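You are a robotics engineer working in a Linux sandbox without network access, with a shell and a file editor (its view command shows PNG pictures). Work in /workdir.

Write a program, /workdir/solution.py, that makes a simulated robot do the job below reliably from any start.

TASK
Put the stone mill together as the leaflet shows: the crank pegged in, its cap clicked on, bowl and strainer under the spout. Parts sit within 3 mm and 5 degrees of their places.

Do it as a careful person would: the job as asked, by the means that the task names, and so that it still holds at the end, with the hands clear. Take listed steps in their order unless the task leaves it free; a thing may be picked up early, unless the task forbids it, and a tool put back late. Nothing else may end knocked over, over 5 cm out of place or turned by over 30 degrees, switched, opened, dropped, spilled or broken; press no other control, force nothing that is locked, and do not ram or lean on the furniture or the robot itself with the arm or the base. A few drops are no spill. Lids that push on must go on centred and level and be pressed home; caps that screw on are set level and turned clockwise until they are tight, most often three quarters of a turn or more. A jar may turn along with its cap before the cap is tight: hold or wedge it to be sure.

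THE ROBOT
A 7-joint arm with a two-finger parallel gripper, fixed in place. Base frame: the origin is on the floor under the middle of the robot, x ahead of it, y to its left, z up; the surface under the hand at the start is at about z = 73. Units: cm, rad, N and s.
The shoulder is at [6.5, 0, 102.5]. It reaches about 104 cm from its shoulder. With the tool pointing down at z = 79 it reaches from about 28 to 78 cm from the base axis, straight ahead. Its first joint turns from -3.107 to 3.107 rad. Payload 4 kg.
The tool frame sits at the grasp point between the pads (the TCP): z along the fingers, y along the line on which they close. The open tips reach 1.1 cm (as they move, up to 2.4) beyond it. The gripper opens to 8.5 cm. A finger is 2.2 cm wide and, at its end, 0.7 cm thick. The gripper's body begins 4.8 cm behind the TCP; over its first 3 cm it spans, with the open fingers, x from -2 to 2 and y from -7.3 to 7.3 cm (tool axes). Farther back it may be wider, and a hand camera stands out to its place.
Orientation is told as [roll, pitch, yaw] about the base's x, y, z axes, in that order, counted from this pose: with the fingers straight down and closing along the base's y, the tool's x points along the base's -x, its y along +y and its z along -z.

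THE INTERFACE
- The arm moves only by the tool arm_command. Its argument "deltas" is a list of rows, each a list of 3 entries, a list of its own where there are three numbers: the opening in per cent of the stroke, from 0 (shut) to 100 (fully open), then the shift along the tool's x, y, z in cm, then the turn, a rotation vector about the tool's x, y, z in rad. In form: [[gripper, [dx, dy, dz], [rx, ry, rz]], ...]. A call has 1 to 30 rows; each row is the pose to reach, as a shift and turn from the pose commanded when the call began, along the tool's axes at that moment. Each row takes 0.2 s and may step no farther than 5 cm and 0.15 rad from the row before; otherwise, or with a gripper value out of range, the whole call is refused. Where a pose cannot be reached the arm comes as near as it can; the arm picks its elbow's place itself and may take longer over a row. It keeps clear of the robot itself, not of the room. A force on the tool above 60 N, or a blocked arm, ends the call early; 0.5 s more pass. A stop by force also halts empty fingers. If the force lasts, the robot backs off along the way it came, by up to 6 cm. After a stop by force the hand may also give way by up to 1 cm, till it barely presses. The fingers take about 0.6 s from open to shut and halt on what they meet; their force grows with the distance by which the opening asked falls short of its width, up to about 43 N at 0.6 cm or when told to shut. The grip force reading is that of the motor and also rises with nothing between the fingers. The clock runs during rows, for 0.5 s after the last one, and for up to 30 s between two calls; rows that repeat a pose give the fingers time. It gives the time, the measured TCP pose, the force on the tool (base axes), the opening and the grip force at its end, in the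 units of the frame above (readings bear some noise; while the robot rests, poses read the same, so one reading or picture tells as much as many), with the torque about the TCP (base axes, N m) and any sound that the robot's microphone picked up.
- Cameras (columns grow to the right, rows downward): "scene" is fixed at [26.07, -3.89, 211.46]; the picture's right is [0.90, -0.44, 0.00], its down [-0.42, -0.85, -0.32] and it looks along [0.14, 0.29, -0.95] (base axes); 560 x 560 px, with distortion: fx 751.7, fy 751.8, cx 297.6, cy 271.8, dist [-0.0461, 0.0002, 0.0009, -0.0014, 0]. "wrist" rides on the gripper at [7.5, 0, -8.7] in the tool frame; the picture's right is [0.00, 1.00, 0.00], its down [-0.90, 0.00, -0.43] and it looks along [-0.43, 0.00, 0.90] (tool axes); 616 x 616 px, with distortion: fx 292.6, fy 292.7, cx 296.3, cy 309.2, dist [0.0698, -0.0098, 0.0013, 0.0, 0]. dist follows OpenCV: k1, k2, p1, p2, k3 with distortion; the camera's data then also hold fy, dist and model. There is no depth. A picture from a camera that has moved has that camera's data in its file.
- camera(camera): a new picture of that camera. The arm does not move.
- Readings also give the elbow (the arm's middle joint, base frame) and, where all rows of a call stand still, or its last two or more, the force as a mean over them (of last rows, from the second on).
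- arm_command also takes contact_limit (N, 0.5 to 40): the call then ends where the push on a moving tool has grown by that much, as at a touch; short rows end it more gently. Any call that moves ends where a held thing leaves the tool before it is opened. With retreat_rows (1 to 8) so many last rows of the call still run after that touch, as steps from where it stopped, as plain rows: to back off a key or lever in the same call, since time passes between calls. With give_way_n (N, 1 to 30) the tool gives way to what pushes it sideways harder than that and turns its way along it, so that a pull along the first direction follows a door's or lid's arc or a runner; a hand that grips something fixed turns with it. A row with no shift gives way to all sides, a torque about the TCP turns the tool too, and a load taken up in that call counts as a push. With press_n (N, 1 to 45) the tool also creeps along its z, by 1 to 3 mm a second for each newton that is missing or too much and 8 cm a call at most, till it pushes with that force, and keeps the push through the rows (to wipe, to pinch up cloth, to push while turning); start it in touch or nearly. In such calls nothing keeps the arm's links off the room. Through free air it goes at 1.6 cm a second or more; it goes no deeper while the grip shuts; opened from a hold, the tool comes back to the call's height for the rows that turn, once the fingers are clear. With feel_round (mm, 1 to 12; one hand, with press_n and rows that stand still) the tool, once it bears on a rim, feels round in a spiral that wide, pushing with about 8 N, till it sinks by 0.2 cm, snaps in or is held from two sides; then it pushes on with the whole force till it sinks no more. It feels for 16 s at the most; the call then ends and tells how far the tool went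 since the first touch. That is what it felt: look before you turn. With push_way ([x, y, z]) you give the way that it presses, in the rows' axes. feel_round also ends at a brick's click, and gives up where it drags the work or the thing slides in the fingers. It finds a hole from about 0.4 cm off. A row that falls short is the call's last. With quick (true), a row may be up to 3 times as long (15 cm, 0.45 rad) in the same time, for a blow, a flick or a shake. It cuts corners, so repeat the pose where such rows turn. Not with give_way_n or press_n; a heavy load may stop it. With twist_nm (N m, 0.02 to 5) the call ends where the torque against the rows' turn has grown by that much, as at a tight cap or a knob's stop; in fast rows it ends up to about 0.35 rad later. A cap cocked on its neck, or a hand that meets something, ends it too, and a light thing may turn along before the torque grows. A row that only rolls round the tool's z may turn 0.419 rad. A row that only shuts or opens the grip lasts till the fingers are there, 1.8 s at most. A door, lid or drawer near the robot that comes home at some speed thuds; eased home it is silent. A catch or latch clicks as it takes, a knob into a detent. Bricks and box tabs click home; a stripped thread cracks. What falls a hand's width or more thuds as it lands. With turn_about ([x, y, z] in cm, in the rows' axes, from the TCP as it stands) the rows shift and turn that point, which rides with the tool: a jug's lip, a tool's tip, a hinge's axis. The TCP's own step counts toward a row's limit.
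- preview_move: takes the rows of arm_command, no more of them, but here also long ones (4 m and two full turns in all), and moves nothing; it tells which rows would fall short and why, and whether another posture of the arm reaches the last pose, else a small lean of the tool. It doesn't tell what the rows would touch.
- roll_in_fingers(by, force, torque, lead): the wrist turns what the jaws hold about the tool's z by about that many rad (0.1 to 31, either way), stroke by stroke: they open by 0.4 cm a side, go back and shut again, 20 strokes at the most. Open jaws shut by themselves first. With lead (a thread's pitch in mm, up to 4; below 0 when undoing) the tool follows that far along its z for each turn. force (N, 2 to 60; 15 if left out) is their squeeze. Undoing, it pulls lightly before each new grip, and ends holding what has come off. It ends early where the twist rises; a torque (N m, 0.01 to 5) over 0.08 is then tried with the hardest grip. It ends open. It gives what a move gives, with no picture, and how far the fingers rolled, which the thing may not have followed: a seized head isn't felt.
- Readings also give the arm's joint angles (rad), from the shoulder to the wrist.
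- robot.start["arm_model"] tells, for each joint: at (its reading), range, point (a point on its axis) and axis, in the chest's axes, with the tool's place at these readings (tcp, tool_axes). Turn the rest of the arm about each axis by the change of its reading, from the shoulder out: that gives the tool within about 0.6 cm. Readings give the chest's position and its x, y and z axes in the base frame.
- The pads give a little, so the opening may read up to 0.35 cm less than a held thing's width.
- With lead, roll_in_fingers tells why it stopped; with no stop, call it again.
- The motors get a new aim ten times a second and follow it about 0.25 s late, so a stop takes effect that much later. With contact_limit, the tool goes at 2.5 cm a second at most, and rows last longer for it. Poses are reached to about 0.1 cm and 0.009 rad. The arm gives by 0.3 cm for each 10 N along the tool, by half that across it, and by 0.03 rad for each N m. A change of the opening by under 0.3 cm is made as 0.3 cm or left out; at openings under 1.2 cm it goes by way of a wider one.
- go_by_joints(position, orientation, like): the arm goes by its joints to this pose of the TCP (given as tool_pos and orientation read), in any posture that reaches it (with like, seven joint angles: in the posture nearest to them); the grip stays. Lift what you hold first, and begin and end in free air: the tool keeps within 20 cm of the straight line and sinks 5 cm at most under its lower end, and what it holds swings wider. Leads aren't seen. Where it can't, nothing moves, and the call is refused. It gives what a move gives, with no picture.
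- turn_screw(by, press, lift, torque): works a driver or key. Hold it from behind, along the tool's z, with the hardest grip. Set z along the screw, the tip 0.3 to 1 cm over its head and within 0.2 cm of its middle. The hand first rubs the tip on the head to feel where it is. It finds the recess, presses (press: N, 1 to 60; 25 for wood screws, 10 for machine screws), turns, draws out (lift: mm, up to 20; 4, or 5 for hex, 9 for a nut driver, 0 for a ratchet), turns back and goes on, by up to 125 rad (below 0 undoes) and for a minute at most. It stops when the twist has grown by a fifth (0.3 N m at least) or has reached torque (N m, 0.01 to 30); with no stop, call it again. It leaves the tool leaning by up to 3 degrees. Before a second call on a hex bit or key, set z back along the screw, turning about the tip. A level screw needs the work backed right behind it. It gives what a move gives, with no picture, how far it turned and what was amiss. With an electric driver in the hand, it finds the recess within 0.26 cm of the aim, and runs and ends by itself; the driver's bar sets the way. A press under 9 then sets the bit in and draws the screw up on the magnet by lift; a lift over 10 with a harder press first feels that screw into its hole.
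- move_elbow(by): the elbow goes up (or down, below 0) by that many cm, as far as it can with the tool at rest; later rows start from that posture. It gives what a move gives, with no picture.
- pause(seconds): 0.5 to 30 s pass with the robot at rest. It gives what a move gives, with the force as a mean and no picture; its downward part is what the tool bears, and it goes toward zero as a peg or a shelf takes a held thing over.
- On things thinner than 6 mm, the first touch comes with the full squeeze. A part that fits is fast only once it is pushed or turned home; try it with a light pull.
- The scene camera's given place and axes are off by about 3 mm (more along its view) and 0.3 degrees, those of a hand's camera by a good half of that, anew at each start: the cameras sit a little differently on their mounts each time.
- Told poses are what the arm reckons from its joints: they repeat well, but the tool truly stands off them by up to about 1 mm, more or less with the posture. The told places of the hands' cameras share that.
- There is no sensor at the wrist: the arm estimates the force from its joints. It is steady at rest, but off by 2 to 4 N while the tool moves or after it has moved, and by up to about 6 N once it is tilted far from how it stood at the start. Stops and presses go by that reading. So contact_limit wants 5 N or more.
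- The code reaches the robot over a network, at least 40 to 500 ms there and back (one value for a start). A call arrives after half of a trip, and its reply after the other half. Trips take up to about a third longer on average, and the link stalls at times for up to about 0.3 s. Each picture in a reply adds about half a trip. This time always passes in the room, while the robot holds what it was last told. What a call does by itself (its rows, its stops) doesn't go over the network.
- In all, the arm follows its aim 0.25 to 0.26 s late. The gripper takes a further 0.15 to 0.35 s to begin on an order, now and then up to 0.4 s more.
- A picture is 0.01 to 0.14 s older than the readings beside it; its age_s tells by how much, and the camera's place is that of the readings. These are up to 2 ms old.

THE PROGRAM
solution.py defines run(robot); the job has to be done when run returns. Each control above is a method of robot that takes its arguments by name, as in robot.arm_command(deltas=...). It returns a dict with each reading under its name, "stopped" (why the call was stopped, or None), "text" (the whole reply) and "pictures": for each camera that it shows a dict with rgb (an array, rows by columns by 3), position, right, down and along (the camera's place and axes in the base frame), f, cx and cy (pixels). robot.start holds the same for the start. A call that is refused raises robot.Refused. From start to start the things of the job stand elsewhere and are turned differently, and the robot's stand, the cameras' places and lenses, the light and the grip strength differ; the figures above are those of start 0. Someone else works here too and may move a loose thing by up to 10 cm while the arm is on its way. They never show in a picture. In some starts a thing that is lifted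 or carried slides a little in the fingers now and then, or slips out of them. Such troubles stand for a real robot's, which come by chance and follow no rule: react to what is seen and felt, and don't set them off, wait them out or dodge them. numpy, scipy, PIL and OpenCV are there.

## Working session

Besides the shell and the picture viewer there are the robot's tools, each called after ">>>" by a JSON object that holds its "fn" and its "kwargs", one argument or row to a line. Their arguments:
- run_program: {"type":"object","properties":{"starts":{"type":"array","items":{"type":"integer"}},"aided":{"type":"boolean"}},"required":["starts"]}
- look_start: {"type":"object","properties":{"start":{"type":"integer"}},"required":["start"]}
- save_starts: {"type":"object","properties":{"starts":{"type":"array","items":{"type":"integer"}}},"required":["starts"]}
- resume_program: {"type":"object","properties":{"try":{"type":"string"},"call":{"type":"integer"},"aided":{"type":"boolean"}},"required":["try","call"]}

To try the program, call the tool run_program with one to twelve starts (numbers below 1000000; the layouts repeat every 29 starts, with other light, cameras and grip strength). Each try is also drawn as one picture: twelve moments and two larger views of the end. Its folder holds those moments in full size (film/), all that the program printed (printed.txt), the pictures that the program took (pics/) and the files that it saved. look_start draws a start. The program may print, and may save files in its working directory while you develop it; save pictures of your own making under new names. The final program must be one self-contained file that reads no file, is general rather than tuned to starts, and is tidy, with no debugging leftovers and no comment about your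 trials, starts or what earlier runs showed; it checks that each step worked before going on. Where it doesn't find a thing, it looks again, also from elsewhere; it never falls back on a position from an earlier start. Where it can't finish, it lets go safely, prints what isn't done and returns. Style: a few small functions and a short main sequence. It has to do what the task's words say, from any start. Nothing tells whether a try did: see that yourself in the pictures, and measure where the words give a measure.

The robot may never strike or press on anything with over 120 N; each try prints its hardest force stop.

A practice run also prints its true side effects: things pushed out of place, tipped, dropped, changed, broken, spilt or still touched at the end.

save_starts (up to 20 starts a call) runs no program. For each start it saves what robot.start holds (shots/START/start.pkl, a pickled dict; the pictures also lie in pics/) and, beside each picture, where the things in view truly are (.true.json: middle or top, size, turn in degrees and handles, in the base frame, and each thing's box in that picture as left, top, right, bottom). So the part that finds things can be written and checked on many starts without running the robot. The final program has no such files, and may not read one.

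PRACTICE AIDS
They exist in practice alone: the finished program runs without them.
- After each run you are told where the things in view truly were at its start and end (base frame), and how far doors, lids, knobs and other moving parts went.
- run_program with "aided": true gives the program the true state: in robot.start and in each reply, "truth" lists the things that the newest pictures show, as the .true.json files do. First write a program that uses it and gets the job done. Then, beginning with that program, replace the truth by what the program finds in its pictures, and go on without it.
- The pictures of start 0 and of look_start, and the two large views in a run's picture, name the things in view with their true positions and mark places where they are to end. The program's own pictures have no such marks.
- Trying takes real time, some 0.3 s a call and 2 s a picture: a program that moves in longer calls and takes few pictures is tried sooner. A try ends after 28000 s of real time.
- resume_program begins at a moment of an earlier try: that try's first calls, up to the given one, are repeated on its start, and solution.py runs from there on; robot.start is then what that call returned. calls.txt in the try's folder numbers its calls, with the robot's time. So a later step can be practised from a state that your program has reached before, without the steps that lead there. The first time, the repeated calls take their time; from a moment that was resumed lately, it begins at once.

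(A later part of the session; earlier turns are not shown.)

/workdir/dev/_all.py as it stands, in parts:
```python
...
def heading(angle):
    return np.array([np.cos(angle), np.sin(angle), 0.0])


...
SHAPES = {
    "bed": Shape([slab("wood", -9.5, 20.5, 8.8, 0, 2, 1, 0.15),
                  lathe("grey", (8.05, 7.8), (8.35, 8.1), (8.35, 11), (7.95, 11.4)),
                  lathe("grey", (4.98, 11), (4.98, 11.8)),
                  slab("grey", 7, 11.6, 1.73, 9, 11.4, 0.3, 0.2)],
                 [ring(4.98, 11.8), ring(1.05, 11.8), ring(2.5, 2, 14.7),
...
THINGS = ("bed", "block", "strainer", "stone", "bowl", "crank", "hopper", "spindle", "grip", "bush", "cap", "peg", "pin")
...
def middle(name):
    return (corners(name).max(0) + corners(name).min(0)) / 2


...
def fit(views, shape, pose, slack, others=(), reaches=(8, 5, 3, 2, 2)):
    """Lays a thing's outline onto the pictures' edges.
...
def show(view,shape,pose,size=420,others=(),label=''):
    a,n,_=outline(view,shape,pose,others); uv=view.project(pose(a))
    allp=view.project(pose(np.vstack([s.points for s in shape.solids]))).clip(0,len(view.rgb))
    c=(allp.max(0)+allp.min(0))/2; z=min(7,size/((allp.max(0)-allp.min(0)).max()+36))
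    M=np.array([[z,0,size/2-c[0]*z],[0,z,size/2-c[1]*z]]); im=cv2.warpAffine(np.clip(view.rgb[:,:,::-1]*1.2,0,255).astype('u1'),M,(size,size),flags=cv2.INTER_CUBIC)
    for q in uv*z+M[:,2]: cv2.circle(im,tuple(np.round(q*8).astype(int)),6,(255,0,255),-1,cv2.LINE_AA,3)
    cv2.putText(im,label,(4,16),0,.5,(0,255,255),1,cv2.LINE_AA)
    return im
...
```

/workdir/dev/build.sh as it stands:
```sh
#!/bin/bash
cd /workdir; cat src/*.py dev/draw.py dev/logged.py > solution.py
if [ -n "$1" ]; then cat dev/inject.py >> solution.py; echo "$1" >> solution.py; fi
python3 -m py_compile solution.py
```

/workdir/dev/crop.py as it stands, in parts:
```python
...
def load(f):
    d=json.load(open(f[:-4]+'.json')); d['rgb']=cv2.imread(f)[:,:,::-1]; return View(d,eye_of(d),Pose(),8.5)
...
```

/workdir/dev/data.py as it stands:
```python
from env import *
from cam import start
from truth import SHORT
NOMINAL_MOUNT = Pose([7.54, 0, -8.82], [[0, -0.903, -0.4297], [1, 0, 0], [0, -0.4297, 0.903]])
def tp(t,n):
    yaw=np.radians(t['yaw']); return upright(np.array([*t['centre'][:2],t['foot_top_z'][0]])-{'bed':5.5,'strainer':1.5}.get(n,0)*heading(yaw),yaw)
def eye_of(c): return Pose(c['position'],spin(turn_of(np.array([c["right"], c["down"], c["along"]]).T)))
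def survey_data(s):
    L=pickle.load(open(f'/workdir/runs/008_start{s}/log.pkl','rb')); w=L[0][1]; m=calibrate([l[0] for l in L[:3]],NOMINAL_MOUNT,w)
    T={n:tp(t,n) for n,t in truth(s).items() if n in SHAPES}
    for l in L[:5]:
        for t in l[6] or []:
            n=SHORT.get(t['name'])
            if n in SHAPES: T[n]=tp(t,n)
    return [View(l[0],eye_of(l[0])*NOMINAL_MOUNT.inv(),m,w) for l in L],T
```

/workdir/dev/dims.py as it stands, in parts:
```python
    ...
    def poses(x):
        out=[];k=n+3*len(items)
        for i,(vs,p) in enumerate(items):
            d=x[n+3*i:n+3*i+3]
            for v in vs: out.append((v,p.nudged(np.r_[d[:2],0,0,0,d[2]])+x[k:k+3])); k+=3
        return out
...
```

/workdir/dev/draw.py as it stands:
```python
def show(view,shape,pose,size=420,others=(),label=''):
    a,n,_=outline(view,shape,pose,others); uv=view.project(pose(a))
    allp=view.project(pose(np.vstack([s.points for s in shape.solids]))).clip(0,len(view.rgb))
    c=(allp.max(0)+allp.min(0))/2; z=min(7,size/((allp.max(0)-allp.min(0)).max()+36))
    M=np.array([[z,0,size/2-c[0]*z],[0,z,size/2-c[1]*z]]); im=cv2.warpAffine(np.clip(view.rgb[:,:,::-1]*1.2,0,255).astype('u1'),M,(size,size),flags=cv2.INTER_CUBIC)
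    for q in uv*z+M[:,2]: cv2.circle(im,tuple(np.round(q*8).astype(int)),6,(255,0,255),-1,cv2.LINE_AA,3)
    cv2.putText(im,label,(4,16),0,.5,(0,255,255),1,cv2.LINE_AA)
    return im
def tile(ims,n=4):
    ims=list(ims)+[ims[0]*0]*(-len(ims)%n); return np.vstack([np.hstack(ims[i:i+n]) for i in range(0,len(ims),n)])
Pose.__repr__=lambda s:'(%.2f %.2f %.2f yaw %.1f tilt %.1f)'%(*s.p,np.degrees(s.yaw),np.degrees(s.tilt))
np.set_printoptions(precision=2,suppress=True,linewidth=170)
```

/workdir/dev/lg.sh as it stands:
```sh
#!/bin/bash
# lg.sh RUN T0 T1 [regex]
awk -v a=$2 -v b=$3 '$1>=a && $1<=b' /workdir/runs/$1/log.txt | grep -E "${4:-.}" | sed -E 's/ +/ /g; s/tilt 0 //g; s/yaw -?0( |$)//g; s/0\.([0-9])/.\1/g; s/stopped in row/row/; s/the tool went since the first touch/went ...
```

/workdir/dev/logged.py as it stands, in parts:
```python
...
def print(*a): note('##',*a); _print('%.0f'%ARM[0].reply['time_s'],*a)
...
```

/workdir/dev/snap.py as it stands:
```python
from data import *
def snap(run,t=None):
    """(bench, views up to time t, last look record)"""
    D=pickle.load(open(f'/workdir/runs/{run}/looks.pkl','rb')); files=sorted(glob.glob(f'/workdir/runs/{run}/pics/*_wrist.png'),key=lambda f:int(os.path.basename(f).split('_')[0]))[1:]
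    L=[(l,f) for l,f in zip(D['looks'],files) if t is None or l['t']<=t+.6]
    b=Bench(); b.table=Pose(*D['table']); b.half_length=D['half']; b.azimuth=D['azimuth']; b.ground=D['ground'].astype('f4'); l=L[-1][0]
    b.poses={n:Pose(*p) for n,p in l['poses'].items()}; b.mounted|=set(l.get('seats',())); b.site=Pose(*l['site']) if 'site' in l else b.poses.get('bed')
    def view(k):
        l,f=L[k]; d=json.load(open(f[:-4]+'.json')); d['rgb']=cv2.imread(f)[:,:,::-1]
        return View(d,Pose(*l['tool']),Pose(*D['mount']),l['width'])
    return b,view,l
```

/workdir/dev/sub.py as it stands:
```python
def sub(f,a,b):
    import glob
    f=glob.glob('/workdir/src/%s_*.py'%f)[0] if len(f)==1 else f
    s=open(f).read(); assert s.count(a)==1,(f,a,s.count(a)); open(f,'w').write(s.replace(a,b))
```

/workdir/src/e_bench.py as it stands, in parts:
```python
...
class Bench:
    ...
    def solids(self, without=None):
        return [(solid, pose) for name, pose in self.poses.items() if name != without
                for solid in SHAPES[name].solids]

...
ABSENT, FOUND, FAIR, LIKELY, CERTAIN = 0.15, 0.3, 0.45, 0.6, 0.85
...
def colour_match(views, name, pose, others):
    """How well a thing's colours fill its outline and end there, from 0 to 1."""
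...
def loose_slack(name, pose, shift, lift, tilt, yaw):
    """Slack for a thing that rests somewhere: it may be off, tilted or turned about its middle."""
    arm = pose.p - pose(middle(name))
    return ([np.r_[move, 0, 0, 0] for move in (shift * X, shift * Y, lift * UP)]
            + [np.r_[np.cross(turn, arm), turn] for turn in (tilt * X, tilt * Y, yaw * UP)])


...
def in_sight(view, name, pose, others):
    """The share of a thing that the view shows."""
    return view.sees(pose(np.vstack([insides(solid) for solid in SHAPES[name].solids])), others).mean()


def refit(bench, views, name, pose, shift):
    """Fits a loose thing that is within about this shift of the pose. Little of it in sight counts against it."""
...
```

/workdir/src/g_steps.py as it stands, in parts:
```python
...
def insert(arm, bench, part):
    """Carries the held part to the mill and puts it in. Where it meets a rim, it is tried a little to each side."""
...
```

>>> {"fn": "run_program", "kwargs": {
  "starts": [54],
  "aided": true
}}

```text
start 54: the program ran to its end; ended at 257 s after 124 calls; force stops 0; side effects: none; picture: runs/027_start54/film.png
truly, at the start (base frame, cm): mill bed middle [51.9, 37.6, 78.9], turned -49.0 degrees; bronze bush middle [50.9, 17.9, 74.1], turned -133.0 degrees; pivot pin middle [27.6, 40.5, 75.6], turned -45.0 degrees; upper millstone middle [36.3, 57.8, 75.7], turned 45.0 degrees; crank arm middle [25.2, 28.6, 74.0], turned -49.0 degrees; locking peg middle [43.7, 26.5, 75.1], turned 178.0 degrees; crank spindle middle [33.5, 34.6, 77.7], turned -45.0 degrees; crank grip middle [17.9, 35.6, 75.5], turned 124.0 degrees; bean hopper middle [34.1, 16.6, 75.3], turned 40.0 degrees; soy milk bowl middle [75.2, 22.3,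 75.1], turned 139.0 degrees; strainer middle [65.0, 11.7, 74.4], turned 85.0 degrees; spindle cap middle [47.6, 10.6, 73.7], turned -107.0 degrees; peg block middle [32.5, 35.6, 74.2], turned -45.0 degrees; mill leaflet middle [74.8, 54.9, 86.3], turned -43.0 degrees; red cake box lid flap middle [20.5, 50.6, 73.1], turned to 0.0 degrees (shut 90.0, open 0.0)
truly, at the end (base frame, cm): mill bed middle [51.9, 37.6, 78.9], turned -49.0 degrees; bronze bush middle [50.9, 17.9, 74.1], turned -133.0 degrees; pivot pin middle [27.6, 40.5, 75.6], turned -45.0 degrees; upper millstone middle [36.3, 57.8, 75.7], turned 45.0 degrees; crank arm middle [25.2, 28.6, 74.0], turned -49.0 degrees; locking peg middle [43.7, 26.5, 75.1], turned 178.0 degrees; crank spindle middle [33.5, 34.6, 77.7], turned -45.0 degrees; crank grip middle [17.9, 35.6, 75.5], turned 124.0 degrees; bean hopper middle [34.1, 16.6, 75.3], turned 40.0 degrees; soy milk bowl middle [75.2, 22.3, 75.1], turned 139.0 degrees; strainer middle [65.0, 11.7, 74.4], turned 85.0 degrees; spindle cap middle [47.6, 10.6, 73.7], turned -107.0 degrees; peg block middle [32.5, 35.6, 74.2], turned -45.0 degrees; red cake box lid flap middle [20.5, 50.6, 73.1], turned to 0.0 degrees (shut 90.0, open 0.0); red cake box right lid wing middle [7.5, 50.8, 73.1], turned to 0.0 degrees (shut 90.0, open 0.0)
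truly, parts that move: red cake box lid flap turns from 90 (shut) to 0 (open) degrees: 0 at the start, 0 to 0 on the way, 0 at the end; red cake box right lid wing turns from 90 (shut) to 0 (open) degrees: 0 at the start, 0 to 0 on the way, 0 at the end; red cake box lid turns from 90 (shut) to 0 (open) degrees: 0 at the start, 0 to 0 on the way, 0 at the end; red cake box left lid wing turns from 90 (shut) to 0 (open) degrees: 0 at the start, 0 to 0 on the way, 0 at the end
44 bush: these have been moved: hopper
78 bush: these have been moved: hopper
112 bush: these have been moved: hopper
146 bush: these have been moved: hopper
178 bush: these have been moved: hopper
210 bush: these have been moved: hopper
245 bush: these have been moved: hopper
257 Stopped, as the bush could not be put in its place. Not done: bush, pin, stone, crank, peg, spindle, grip, cap, hopper, bowl, strainer.
```

```bash
cd /workdir; W=200 dev/lg.sh 027_start54 0 80; cd dev; cat > t21.py <<'EOF'
from snap import *
run,t,name=sys.argv[1],float(sys.argv[2]),sys.argv[3]
b,view,l=snap(run,t); v=view(-1); pose=b.poses[name]; others=b.solids(without=name)
m=refit(b,[v],name,pose,.5); print(m,in_sight(v,name,pose,others),colour_match([v],name,m.pose,others),colour_match([v],name,pose,others))
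cv2.imwrite('/workdir/pics/p.png',np.hstack([np.clip(v.rgb[:,:,::-1],0,255).astype('u1'),show(v,SHAPES[name],m.pose,616,others)]))
EOF
python3 t21.py 027_start54 44 hopper
```

```text
 26 plan bush .01 lean 0 w 2.00 target None shift None q [ .95 .29 -.05 1.56 .03 .86 -.02]
 44 stock: lost [('hopper', 'err [ .15 -.14 -.03] tilt 0')]
 44 ## bush: these have been moved: hopper
 55 detect hopper (34.25 16.39 72.93 yaw -.4 tilt 1.0) .81 err [ .14 -.17 -.07] tilt 0
 55 stock: lost [('bush', 'err [ .2 -.15 -.01] tilt 0')]
 71 detect bush (51.06 17.75 72.99 yaw -.0 tilt .4) .80 err [ .17 -.14 -.01] tilt 0
 71 in_place bush .01 misfit [-.35 .18 0. ] err [-2.44 23.96 9.92] bed s.75 err [ .15 -.06 -.13] 
 71 plan bush .01 lean 0 w 2.00 target None shift None q [ .61 -.1 .07 2.25 .01 .56 0. ]
 78 stock: lost [('hopper', 'err [ .14 -.17 -.07] tilt 0')]
 78 ## bush: these have been moved: hopper
Match(pose=(34.21 16.45 72.93 yaw 0.1 tilt 0.3), score=0.2403798024978996) 1.0 0.2415136694908142 0.2545306086540222
```

View /workdir/pics/p.png

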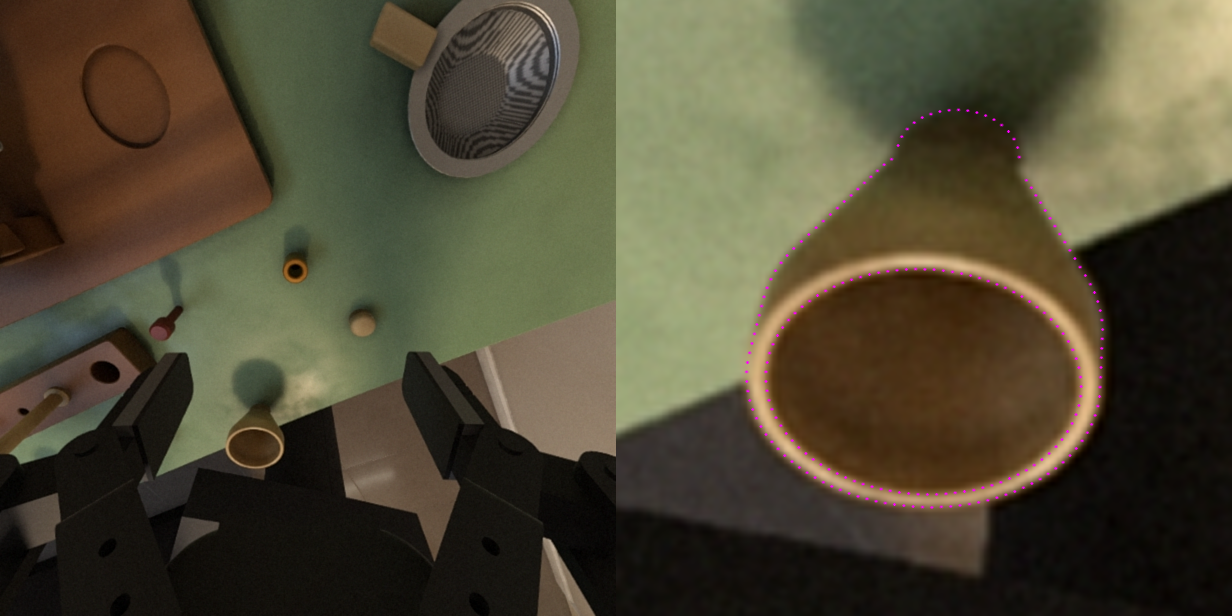

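```bash
cd /workdir/dev; cat > t20.py <<'EOF'
from snap import *
from multiprocessing import Pool
def meas(b,v,name,pose,others):
    p,sup=fit([v],SHAPES[name],pose,loose_slack(name,pose,.4,.12,.02,.1),others)
    return sup,colour_match([v],name,p,others)
def one(run):
    cv2.setNumThreads(1); out=[]
    D=pickle.load(open(f'/workdir/runs/{run}/looks.pkl','rb'))
    for k,x in enumerate(D['looks']):
        if x['held'] or len(x['poses'])<13: continue
        b,view,l=snap(run,x['t']-.59); v=view(k)
        for name in set(THINGS)-(b.mounted-{'bed'}):
            pose,others=b.poses[name],b.solids(without=name); s=in_sight(v,name,pose,others)
            if np.linalg.norm((v.eye.p-pose.p)[:2])<30 and s>(.3 if name=='bed' else .7):
                e=np.linalg.norm(pose(middle(name))-l['true'][name]['centre']) if name in l['true'] else -1
                out.append((name,run[-2:],x['t'],s,e,meas(b,v,name,pose,others),meas(b,v,name,pose+heading(k)*3,others)))
    return out
R=[r for o in Pool(2).map(one,sys.argv[1:]) for r in o]; pickle.dump(R,open('/tmp/t20.pkl','wb'))
for n in THINGS:
    rs=[r for r in R if r[0]==n and r[4]<.8]; rs.sort(key=lambda r:r[5][0])
    if not rs: continue
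    off=np.array([r[6] for r in rs]); on=np.array([r[5] for r in rs])
    print(n,len(rs),' '.join('%.2f/%.2f(%s@%d)'%(*r[5],r[1],r[2]) for r in rs[:3]),'mincol %.2f'%on[:,1].min(),'| off3: sup',np.percentile(off[:,0],[50,90,99]),'flag %.2f'%np.mean((off[:,0]<.6)&(off.prod(1)<.3)|(off.prod(1)<.1)), 'false',np.sum((on[:,0]<.6)&(on.prod(1)<.3)|(on.prod(1)<.1)))
EOF
export OMP_NUM_THREADS=1 OPENBLAS_NUM_THREADS=1; time python3 t20.py $(cat good.txt) 027_start54 2>/dev/null; python3 t21.py 027_start54 55 bush
```

```text
bed 202 0.66/0.85(54@157) 0.68/1.00(62@496) 0.69/0.88(54@89) mincol 0.84 | off3: sup [0.27 0.4  0.5 ] flag 1.00 false 0
block 167 0.55/1.00(43@525) 0.61/1.00(43@528) 0.62/1.00(40@553) mincol 0.47 | off3: sup [0.23 0.57 0.68] flag 0.94 false 0
strainer 61 0.82/1.00(45@451) 0.83/1.00(46@639) 0.84/1.00(43@297) mincol 1.00 | off3: sup [0.17 0.24 0.26] flag 1.00 false 0
stone 71 0.84/1.00(43@83) 0.87/1.00(43@127) 0.88/1.00(43@133) mincol 0.96 | off3: sup [0.33 0.42 0.49] flag 1.00 false 0
bowl 44 0.77/1.00(52@560) 0.78/1.00(54@439) 0.85/1.00(62@473) mincol 1.00 | off3: sup [0.09 0.15 0.19] flag 1.00 false 0
crank 69 0.82/1.00(64@164) 0.83/1.00(45@165) 0.83/1.00(64@111) mincol 0.87 | off3: sup [0.2  0.37 0.51] flag 0.99 false 0
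hopper 115 0.31/0.17(54@210) 0.55/0.67(54@200) 0.70/0.94(54@197) mincol 0.17 | off3: sup [0.16 0.27 0.48] flag 0.99 false 1
grip 81 0.78/1.00(44@251) 0.78/1.00(44@319) 0.81/1.00(44@354) mincol 0.48 | off3: sup [0.17 0.3  0.46] flag 1.00 false 0
bush 59 0.73/1.00(54@101) 0.75/1.00(54@254) 0.76/1.00(45@55) mincol 1.00 | off3: sup [0.06 0.15 0.28] flag 1.00 false 0
cap 182 0.75/1.00(54@68) 0.78/1.00(54@168) 0.79/1.00(44@326) mincol 0.97 | off3: sup [0.12 0.24 0.5 ] flag 1.00 false 0
peg 140 0.63/1.00(44@275) 0.77/1.00(44@379) 0.79/1.00(44@411) mincol 0.46 | off3: sup [0.11 0.36 0.68] flag 1.00 false 0
Match(pose=(51.15 17.77 72.98 yaw 0.0 tilt 0.5), score=0.8235294117647058) 1.0 1.0 1.0
real	2m31.851s
user	4m33.625s
sys	0m0.806s
```

```bash
cd /workdir; cat > /tmp/e3.py <<'EOF'
import sys; sys.path.insert(0,'/workdir/dev')
from sub import sub
sub('e','''        if shown and refit(bench, shown, name, pose, 0.5).score < FOUND:
            bench.lost.add(name)
''','''        slack = loose_slack(name, pose, 0.4, 0.12, 0.02, 0.1)
        if shown and bench.alarms[name] < 2 and fit(shown, SHAPES[name], pose, slack, others)[1] < 0.5:
            bench.lost.add(name)
            bench.alarms[name] += 1
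''')
sub('e','''    decoys: for each thing, the poses in which it seemed to be but was not.
    """

    def __init__(self):
        self.poses, self.mounted, self.lost, self.decoys = {}, {"bed"}, set(), defaultdict(list)
''','''    alarms: how often each was missed in passing. decoys: the poses in which each seemed to be but was not.
    """

    def __init__(self):
        self.poses, self.mounted, self.lost = {}, {"bed"}, set()
        self.alarms, self.decoys = Counter(), defaultdict(list)
''')
EOF
python3 /tmp/e3.py; dev/build.sh "DROP={'bush':(3,50),'pin':(3,40),'peg':(3,30),'spindle':(4,30),'grip':(3,45),'cap':(6,50),'hopper':(6,45),'crank':('board',0.3,0),'bowl':(8,20),'strainer':(8,20)}; LIMIT=2600"
```

```text
(no output)
```

>>> {"fn": "run_program", "kwargs": {
  "starts": [54],
  "aided": true
}}

```text
start 54: the program ran to its end; ended at 970 s after 405 calls; force stops 0; side effects: none; picture: runs/028_start54/film.png
truly, at the start (base frame, cm): mill bed middle [51.9, 37.6, 78.9], turned -49.0 degrees; bronze bush middle [50.9, 17.9, 74.1], turned -133.0 degrees; pivot pin middle [27.6, 40.5, 75.6], turned -45.0 degrees; upper millstone middle [36.3, 57.8, 75.7], turned 45.0 degrees; crank arm middle [25.2, 28.6, 74.0], turned -49.0 degrees; locking peg middle [43.7, 26.5, 75.1], turned 178.0 degrees; crank spindle middle [33.5, 34.6, 77.7], turned -45.0 degrees; crank grip middle [17.9, 35.6, 75.5], turned 124.0 degrees; bean hopper middle [34.1, 16.6, 75.3], turned 40.0 degrees; soy milk bowl middle [75.2, 22.3, 75.1], turned 139.0 degrees; strainer middle [65.0, 11.7, 74.4], turned 85.0 degrees; spindle cap middle [47.6, 10.6, 73.7], turned -107.0 degrees; peg block middle [32.5, 35.6, 74.2], turned -45.0 degrees; mill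 leaflet middle [74.8, 54.9, 86.3], turned -43.0 degrees; red cake box lid flap middle [20.5, 50.6, 73.1], turned to 0.0 degrees (shut 90.0, open 0.0)
truly, at the end (base frame, cm): mill bed middle [51.9, 37.6, 78.9], turned -49.0 degrees; bronze bush middle [48.3, 41.8, 84.5], turned 59.0 degrees; pivot pin middle [47.5, 19.1, 73.5], turned -63.0 degrees; upper millstone middle [36.3, 57.8, 75.7], turned 45.0 degrees; crank arm middle [25.2, 28.6, 74.0], turned -49.0 degrees; locking peg middle [43.7, 26.5, 75.1], turned 178.0 degrees; crank spindle middle [33.5, 34.6, 77.7], turned -45.0 degrees; crank grip middle [17.9, 35.6, 75.5], turned 124.0 degrees; bean hopper middle [34.1, 16.6, 75.3], turned 40.0 degrees; soy milk bowl middle [75.2, 22.3, 75.1], turned 139.0 degrees; strainer middle [65.0, 11.7, 74.4], turned 85.0 degrees; spindle cap middle [47.6, 10.6, 73.7], turned -107.0 degrees; peg block middle [32.5, 35.6, 74.2], turned -45.0 degrees; red cake box lid flap middle [20.5, 50.6, 73.1], turned to 0.0 degrees (shut 90.0, open 0.0); red cake box lid middle [13.7, 57.5, 73.1], turned to 0.0 degrees (shut 90.0, open 0.0); red cake box left lid wing middle [20.3, 63.7, 73.1], turned to 0.0 degrees (shut 90.0, open 0.0)
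truly, parts that move: red cake box lid flap turns from 90 (shut) to 0 (open) degrees: 0 at the start, 0 to 0 on the way, 0 at the end; red cake box right lid wing turns from 90 (shut) to 0 (open) degrees: 0 at the start, 0 to 0 on the way, 0 at the end; red cake box lid turns from 90 (shut) to 0 (open) degrees: 0 at the start, 0 to 0 on the way, 0 at the end; red cake box left lid wing turns from 90 (shut) to 0 (open) degrees: 0 at the start, 0 to 0 on the way, 0 at the end
61 bush: injected drop
140 pin: injected drop
210 pin: it is not where it was
288 pin: the fingers did not close on it
397 pin: it is not where it was
475 pin: the fingers did not close on it
558 pin: the fingers did not close on it
633 pin: the fingers did not close on it
750 pin: the fingers did not close on it
832 pin: the fingers did not close on it
913 pin: the fingers did not close on it
970 Stopped, as the pin could not be put in its place. Not done: pin, stone, crank, peg, spindle, grip, cap, hopper, bowl, strainer.
```

```bash
cd /workdir; W=190 dev/lg.sh 028_start54 55 480 | grep -v "mill bed" | grep -v "in_place bush"
```

```text
 59 ! ['out of reach, approached as far as the arm can: row 16 (row 16: joint 4 at its end (1 is at the shoulder); short by .2 cm and .10 rad)'] F [ .9 -1.3 1.1] z 8.0 w 2.00
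 61 ## bush: injected drop
 72 ! ['out of reach, approached as far as the arm can: row 1'] F [ 1. -2.2 1.3] z 99.2 w 8.51
 72 elbow [ 1.06 .12 .7 2.05 -.18 .58 .19] [ 1.06 .12 .7 2.05 -.18 .58 .19] [-.01 0. .01]
 75 detect bush (51.47 2.73 72.95 yaw .1 tilt .9) .80 err [ .16 -.06 -.05] tilt 180
 75 plan bush .03 lean 1 w 2.00 target None shift None q [ 1.2 -.23 .48 2.32 .25 .61 -.27]
 85 ! ['out of reach, approached as far as the arm can: row 1'] F [-.5 1.3 .8] z 88.5 w 8.51
 85 elbow [ .82 .65 .64 1.6 -.43 1.03 .38] [ .58 .6 .24 1.59 -.16 .97 .15] [ .03 .04 -.01]
 90 hover bush (51.35 2.73 72.94 yaw 25.4 tilt .4) .81 moved .13 err [ .05 -.06 -.06] tilt 180
 96 took bush w 1.96 short .00
 101 held bush s.75 slid [-.12 -.02 -.03] [ .1 -.3 0. ] misfit [3.33 .2 0. ] err [ .11 -.07 -.03] tilt 179
 103 held bush s.74 slid [-.01 -.01 .01] [.1 .2 0. ] misfit [1.9 .08 0. ] err [ .07 -.01 -.05] tilt 179
 108 ! ['row 8: contact'] F [ .5 -1.1 1.1] z 88.5 w 1.96
 110 held bush s.83 slid [-.03 .02 -.03] [-0. 0. -0.] misfit [.01 .02 0. ] err [ .05 -.06 -.06] tilt 180
 110 pushed bush True left -.02 F [-1.1 -1. 5.9]
 116 plan pin .01 lean 0 w 1.00 target None shift None q [ .86 .78 .17 1.11 -.12 1.26 -.02]
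 124 hover pin (27.66 4.50 73.32 yaw 65.5 tilt .1) .73 moved .12 err [ .06 0. -.08] tilt 0
 131 took pin w 1.01 short .01
 140 ## pin: injected drop
 152 detect pin (5.59 33.69 84.65 yaw 18.0 tilt 89.8) .39 err [ .89 14.5 11.15] tilt 90
 152 in_place pin .51 misfit [.57 .01 0. ] err [ 1. 22.61 12.57] tilt 90 bed s.69 err [ .18 -.05 -.1 ] | bush s.75 err [ .22 -.09 -.11] tilt 180
 174 detect pin (51.24 33.83 84.71 yaw -178.4 tilt 89.8) .57 err [ 1.56 14.48 11.21] tilt 90
 174 in_place pin .49 misfit [.51 .03 0. ] err [ 1. 22.6 12.52] tilt 90 bed s.74 err [ .2 -.04 -.08] | bush s.76 err [ .23 -.09 -.09] tilt 180
 196 reviewed; to do ['pin', 'stone', 'crank'] set()
 196 plan pin 3.45 lean 27 w 1.00 target (47.00 19.00 73.01 yaw 135.0 tilt .0) shift None q [ .94 .16 .13 1.97 -.04 .58 .04]
 204 hover pin (46.81 33.55 84.71 yaw 96.5 tilt 9.1) .26 moved .23 err [ 1.5 14.69 11.21] tilt 90
 204 plan pin 3.62 lean 27 w 1.00 target (47.00 19.00 73.01 yaw 135.0 tilt .0) shift None q [ .53 .91 .19 1. -.49 1.58 -.14]
 207 hover pin (47.72 33.83 84.75 yaw 91.3 tilt 9.5) .23 moved .04 err [ 2.42 14.72 11.23] tilt 90
 207 plan pin 3.53 lean 27 w 1.00 target (47.00 19.00 73.01 yaw -45.0 tilt .0) shift None q [ .52 .9 .21 1.02 -.53 1.55 -.21]
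 210 hover pin (46.83 33.78 84.73 yaw -87.1 tilt 9.1) .23 moved .03 err [ 1.53 14.78 11.23] tilt 90
 210 ## pin: it is not where it was
 225 detect pin (47.59 33.61 84.64 yaw 154.7 tilt 89.9) .30 err [-1.95 15.33 11.14] tilt 90
 225 in_place pin .42 misfit [-.18 .09 .01] err [ .91 22.57 11.87] tilt 90 bed s.81 err [ .16 -.04 -.04] | bush s.76 err [ .18 -.11 -.06] tilt 180
 247 detect pin (51.88 35.65 84.76 yaw -48.4 tilt 89.9) .63 err [ 5.75 14.83 11.27] tilt 90
 247 in_place pin .46 misfit [.51 .05 0. ] err [ .98 22.54 12.54] tilt 90 bed s.79 err [ .17 -.03 -.04] | bush s.74 err [ .19 -.1 -.06] tilt 180
 270 reviewed; to do ['pin', 'stone', 'crank'] set()
 270 plan pin 3.12 lean 52 w 1.00 target (47.00 19.00 73.01 yaw -157.5 tilt .0) shift None q [ 1. .15 .21 1.98 -.08 .58 .09]
 280 hover pin (51.92 35.58 84.75 yaw -56.2 tilt 89.9) .55 moved .20 err [ 5.87 14.82 11.25] tilt 90
 280 hover pin (52.09 35.38 84.75 yaw -54.2 tilt 89.9) .48 moved .57 err [ 6.05 14.63 11.25] tilt 90
 288 ## pin: the fingers did not close on it
 306 detect pin (5.81 34.04 84.77 yaw 164.2 tilt 89.9) .28 err [ 1.11 14.81 11.27] tilt 90
 306 in_place pin .52 misfit [.73 0. 0. ] err [ .99 22.59 12.76] tilt 90 bed s.88 err [ .18 -.04 -.06] | bush s.82 err [ .2 -.11 -.07] tilt 180
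 329 detect pin (54.84 32.14 84.81 yaw -58.3 tilt 9.1) .45 err [ 5.91 14.72 11.31] tilt 90
 329 in_place pin .43 misfit [.44 .01 0. ] err [ 1.01 22.61 12.47] tilt 90 bed s.82 err [ .19 -.04 -.05] | bush s.80 err [ .21 -.1 -.07] tilt 180
 359 detect pin (45.83 33.80 84.87 yaw -178.0 tilt 9.2) .51 err [ .52 14.8 11.36] tilt 90
 359 in_place pin .45 misfit [.48 .04 0. ] err [ 1.03 22.55 12.52] tilt 90 bed s.79 err [ .19 -.03 -.04] | bush s.78 err [ .22 -.11 -.06] tilt 180
 389 reviewed; to do ['pin', 'stone', 'crank'] set()
 389 plan pin 3.27 lean 23 w 1.00 target (47.00 19.00 73.01 yaw 135.0 tilt .0) shift None q [ 1.17 .16 .4 1.98 -.14 .59 .13]
 397 hover pin (45.68 33.71 84.89 yaw -176.2 tilt 9.3) .13 moved .17 err [ .38 14.72 11.37] tilt 90
 397 ## pin: it is not where it was
 412 detect pin (55.48 38.36 75.46 yaw 129.9 tilt 9.0) .31 err [ 9.45 17.62 1.95] tilt 90
 412 in_place pin .40 misfit [-.04 .05 0. ] err [ .99 22.55 11.98] tilt 90 bed s.80 err [ .19 -.03 -.06] | bush s.77 err [ .2 -.09 -.07] tilt 180
 431 ! ['out of reach, approached as far as the arm can: row 1'] F [ .4 -1.7 1. ] z 106.2 w 8.51
 431 elbow [ .87 .32 .72 1.59 -.33 .89 .28] [ .6 .28 .34 1.58 -.15 .86 .13] [ 0. -.01 .02]
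 436 detect pin (51.91 35.61 84.73 yaw 98.2 tilt 9.0) .60 err [ 5.79 14.8 11.23] tilt 90
 436 in_place pin .42 misfit [.27 .02 0. ] err [ 1.01 22.59 12.29] tilt 90 bed s.77 err [ .2 -.03 -.06] | bush s.75 err [ .22 -.1 -.08] tilt 180
 456 reviewed; to do ['pin', 'stone', 'crank'] set()
 456 plan pin 3.13 lean 53 w 1.00 target (47.00 19.00 73.01 yaw -157.5 tilt .0) shift None q [ .92 .15 .12 1.98 -.05 .57 .06]
 468 hover pin (51.92 35.59 84.71 yaw 139.8 tilt 9.1) .60 moved .15 err [ 5.86 14.82 11.21] tilt 90
 475 ## pin: the fingers did not close on it
```

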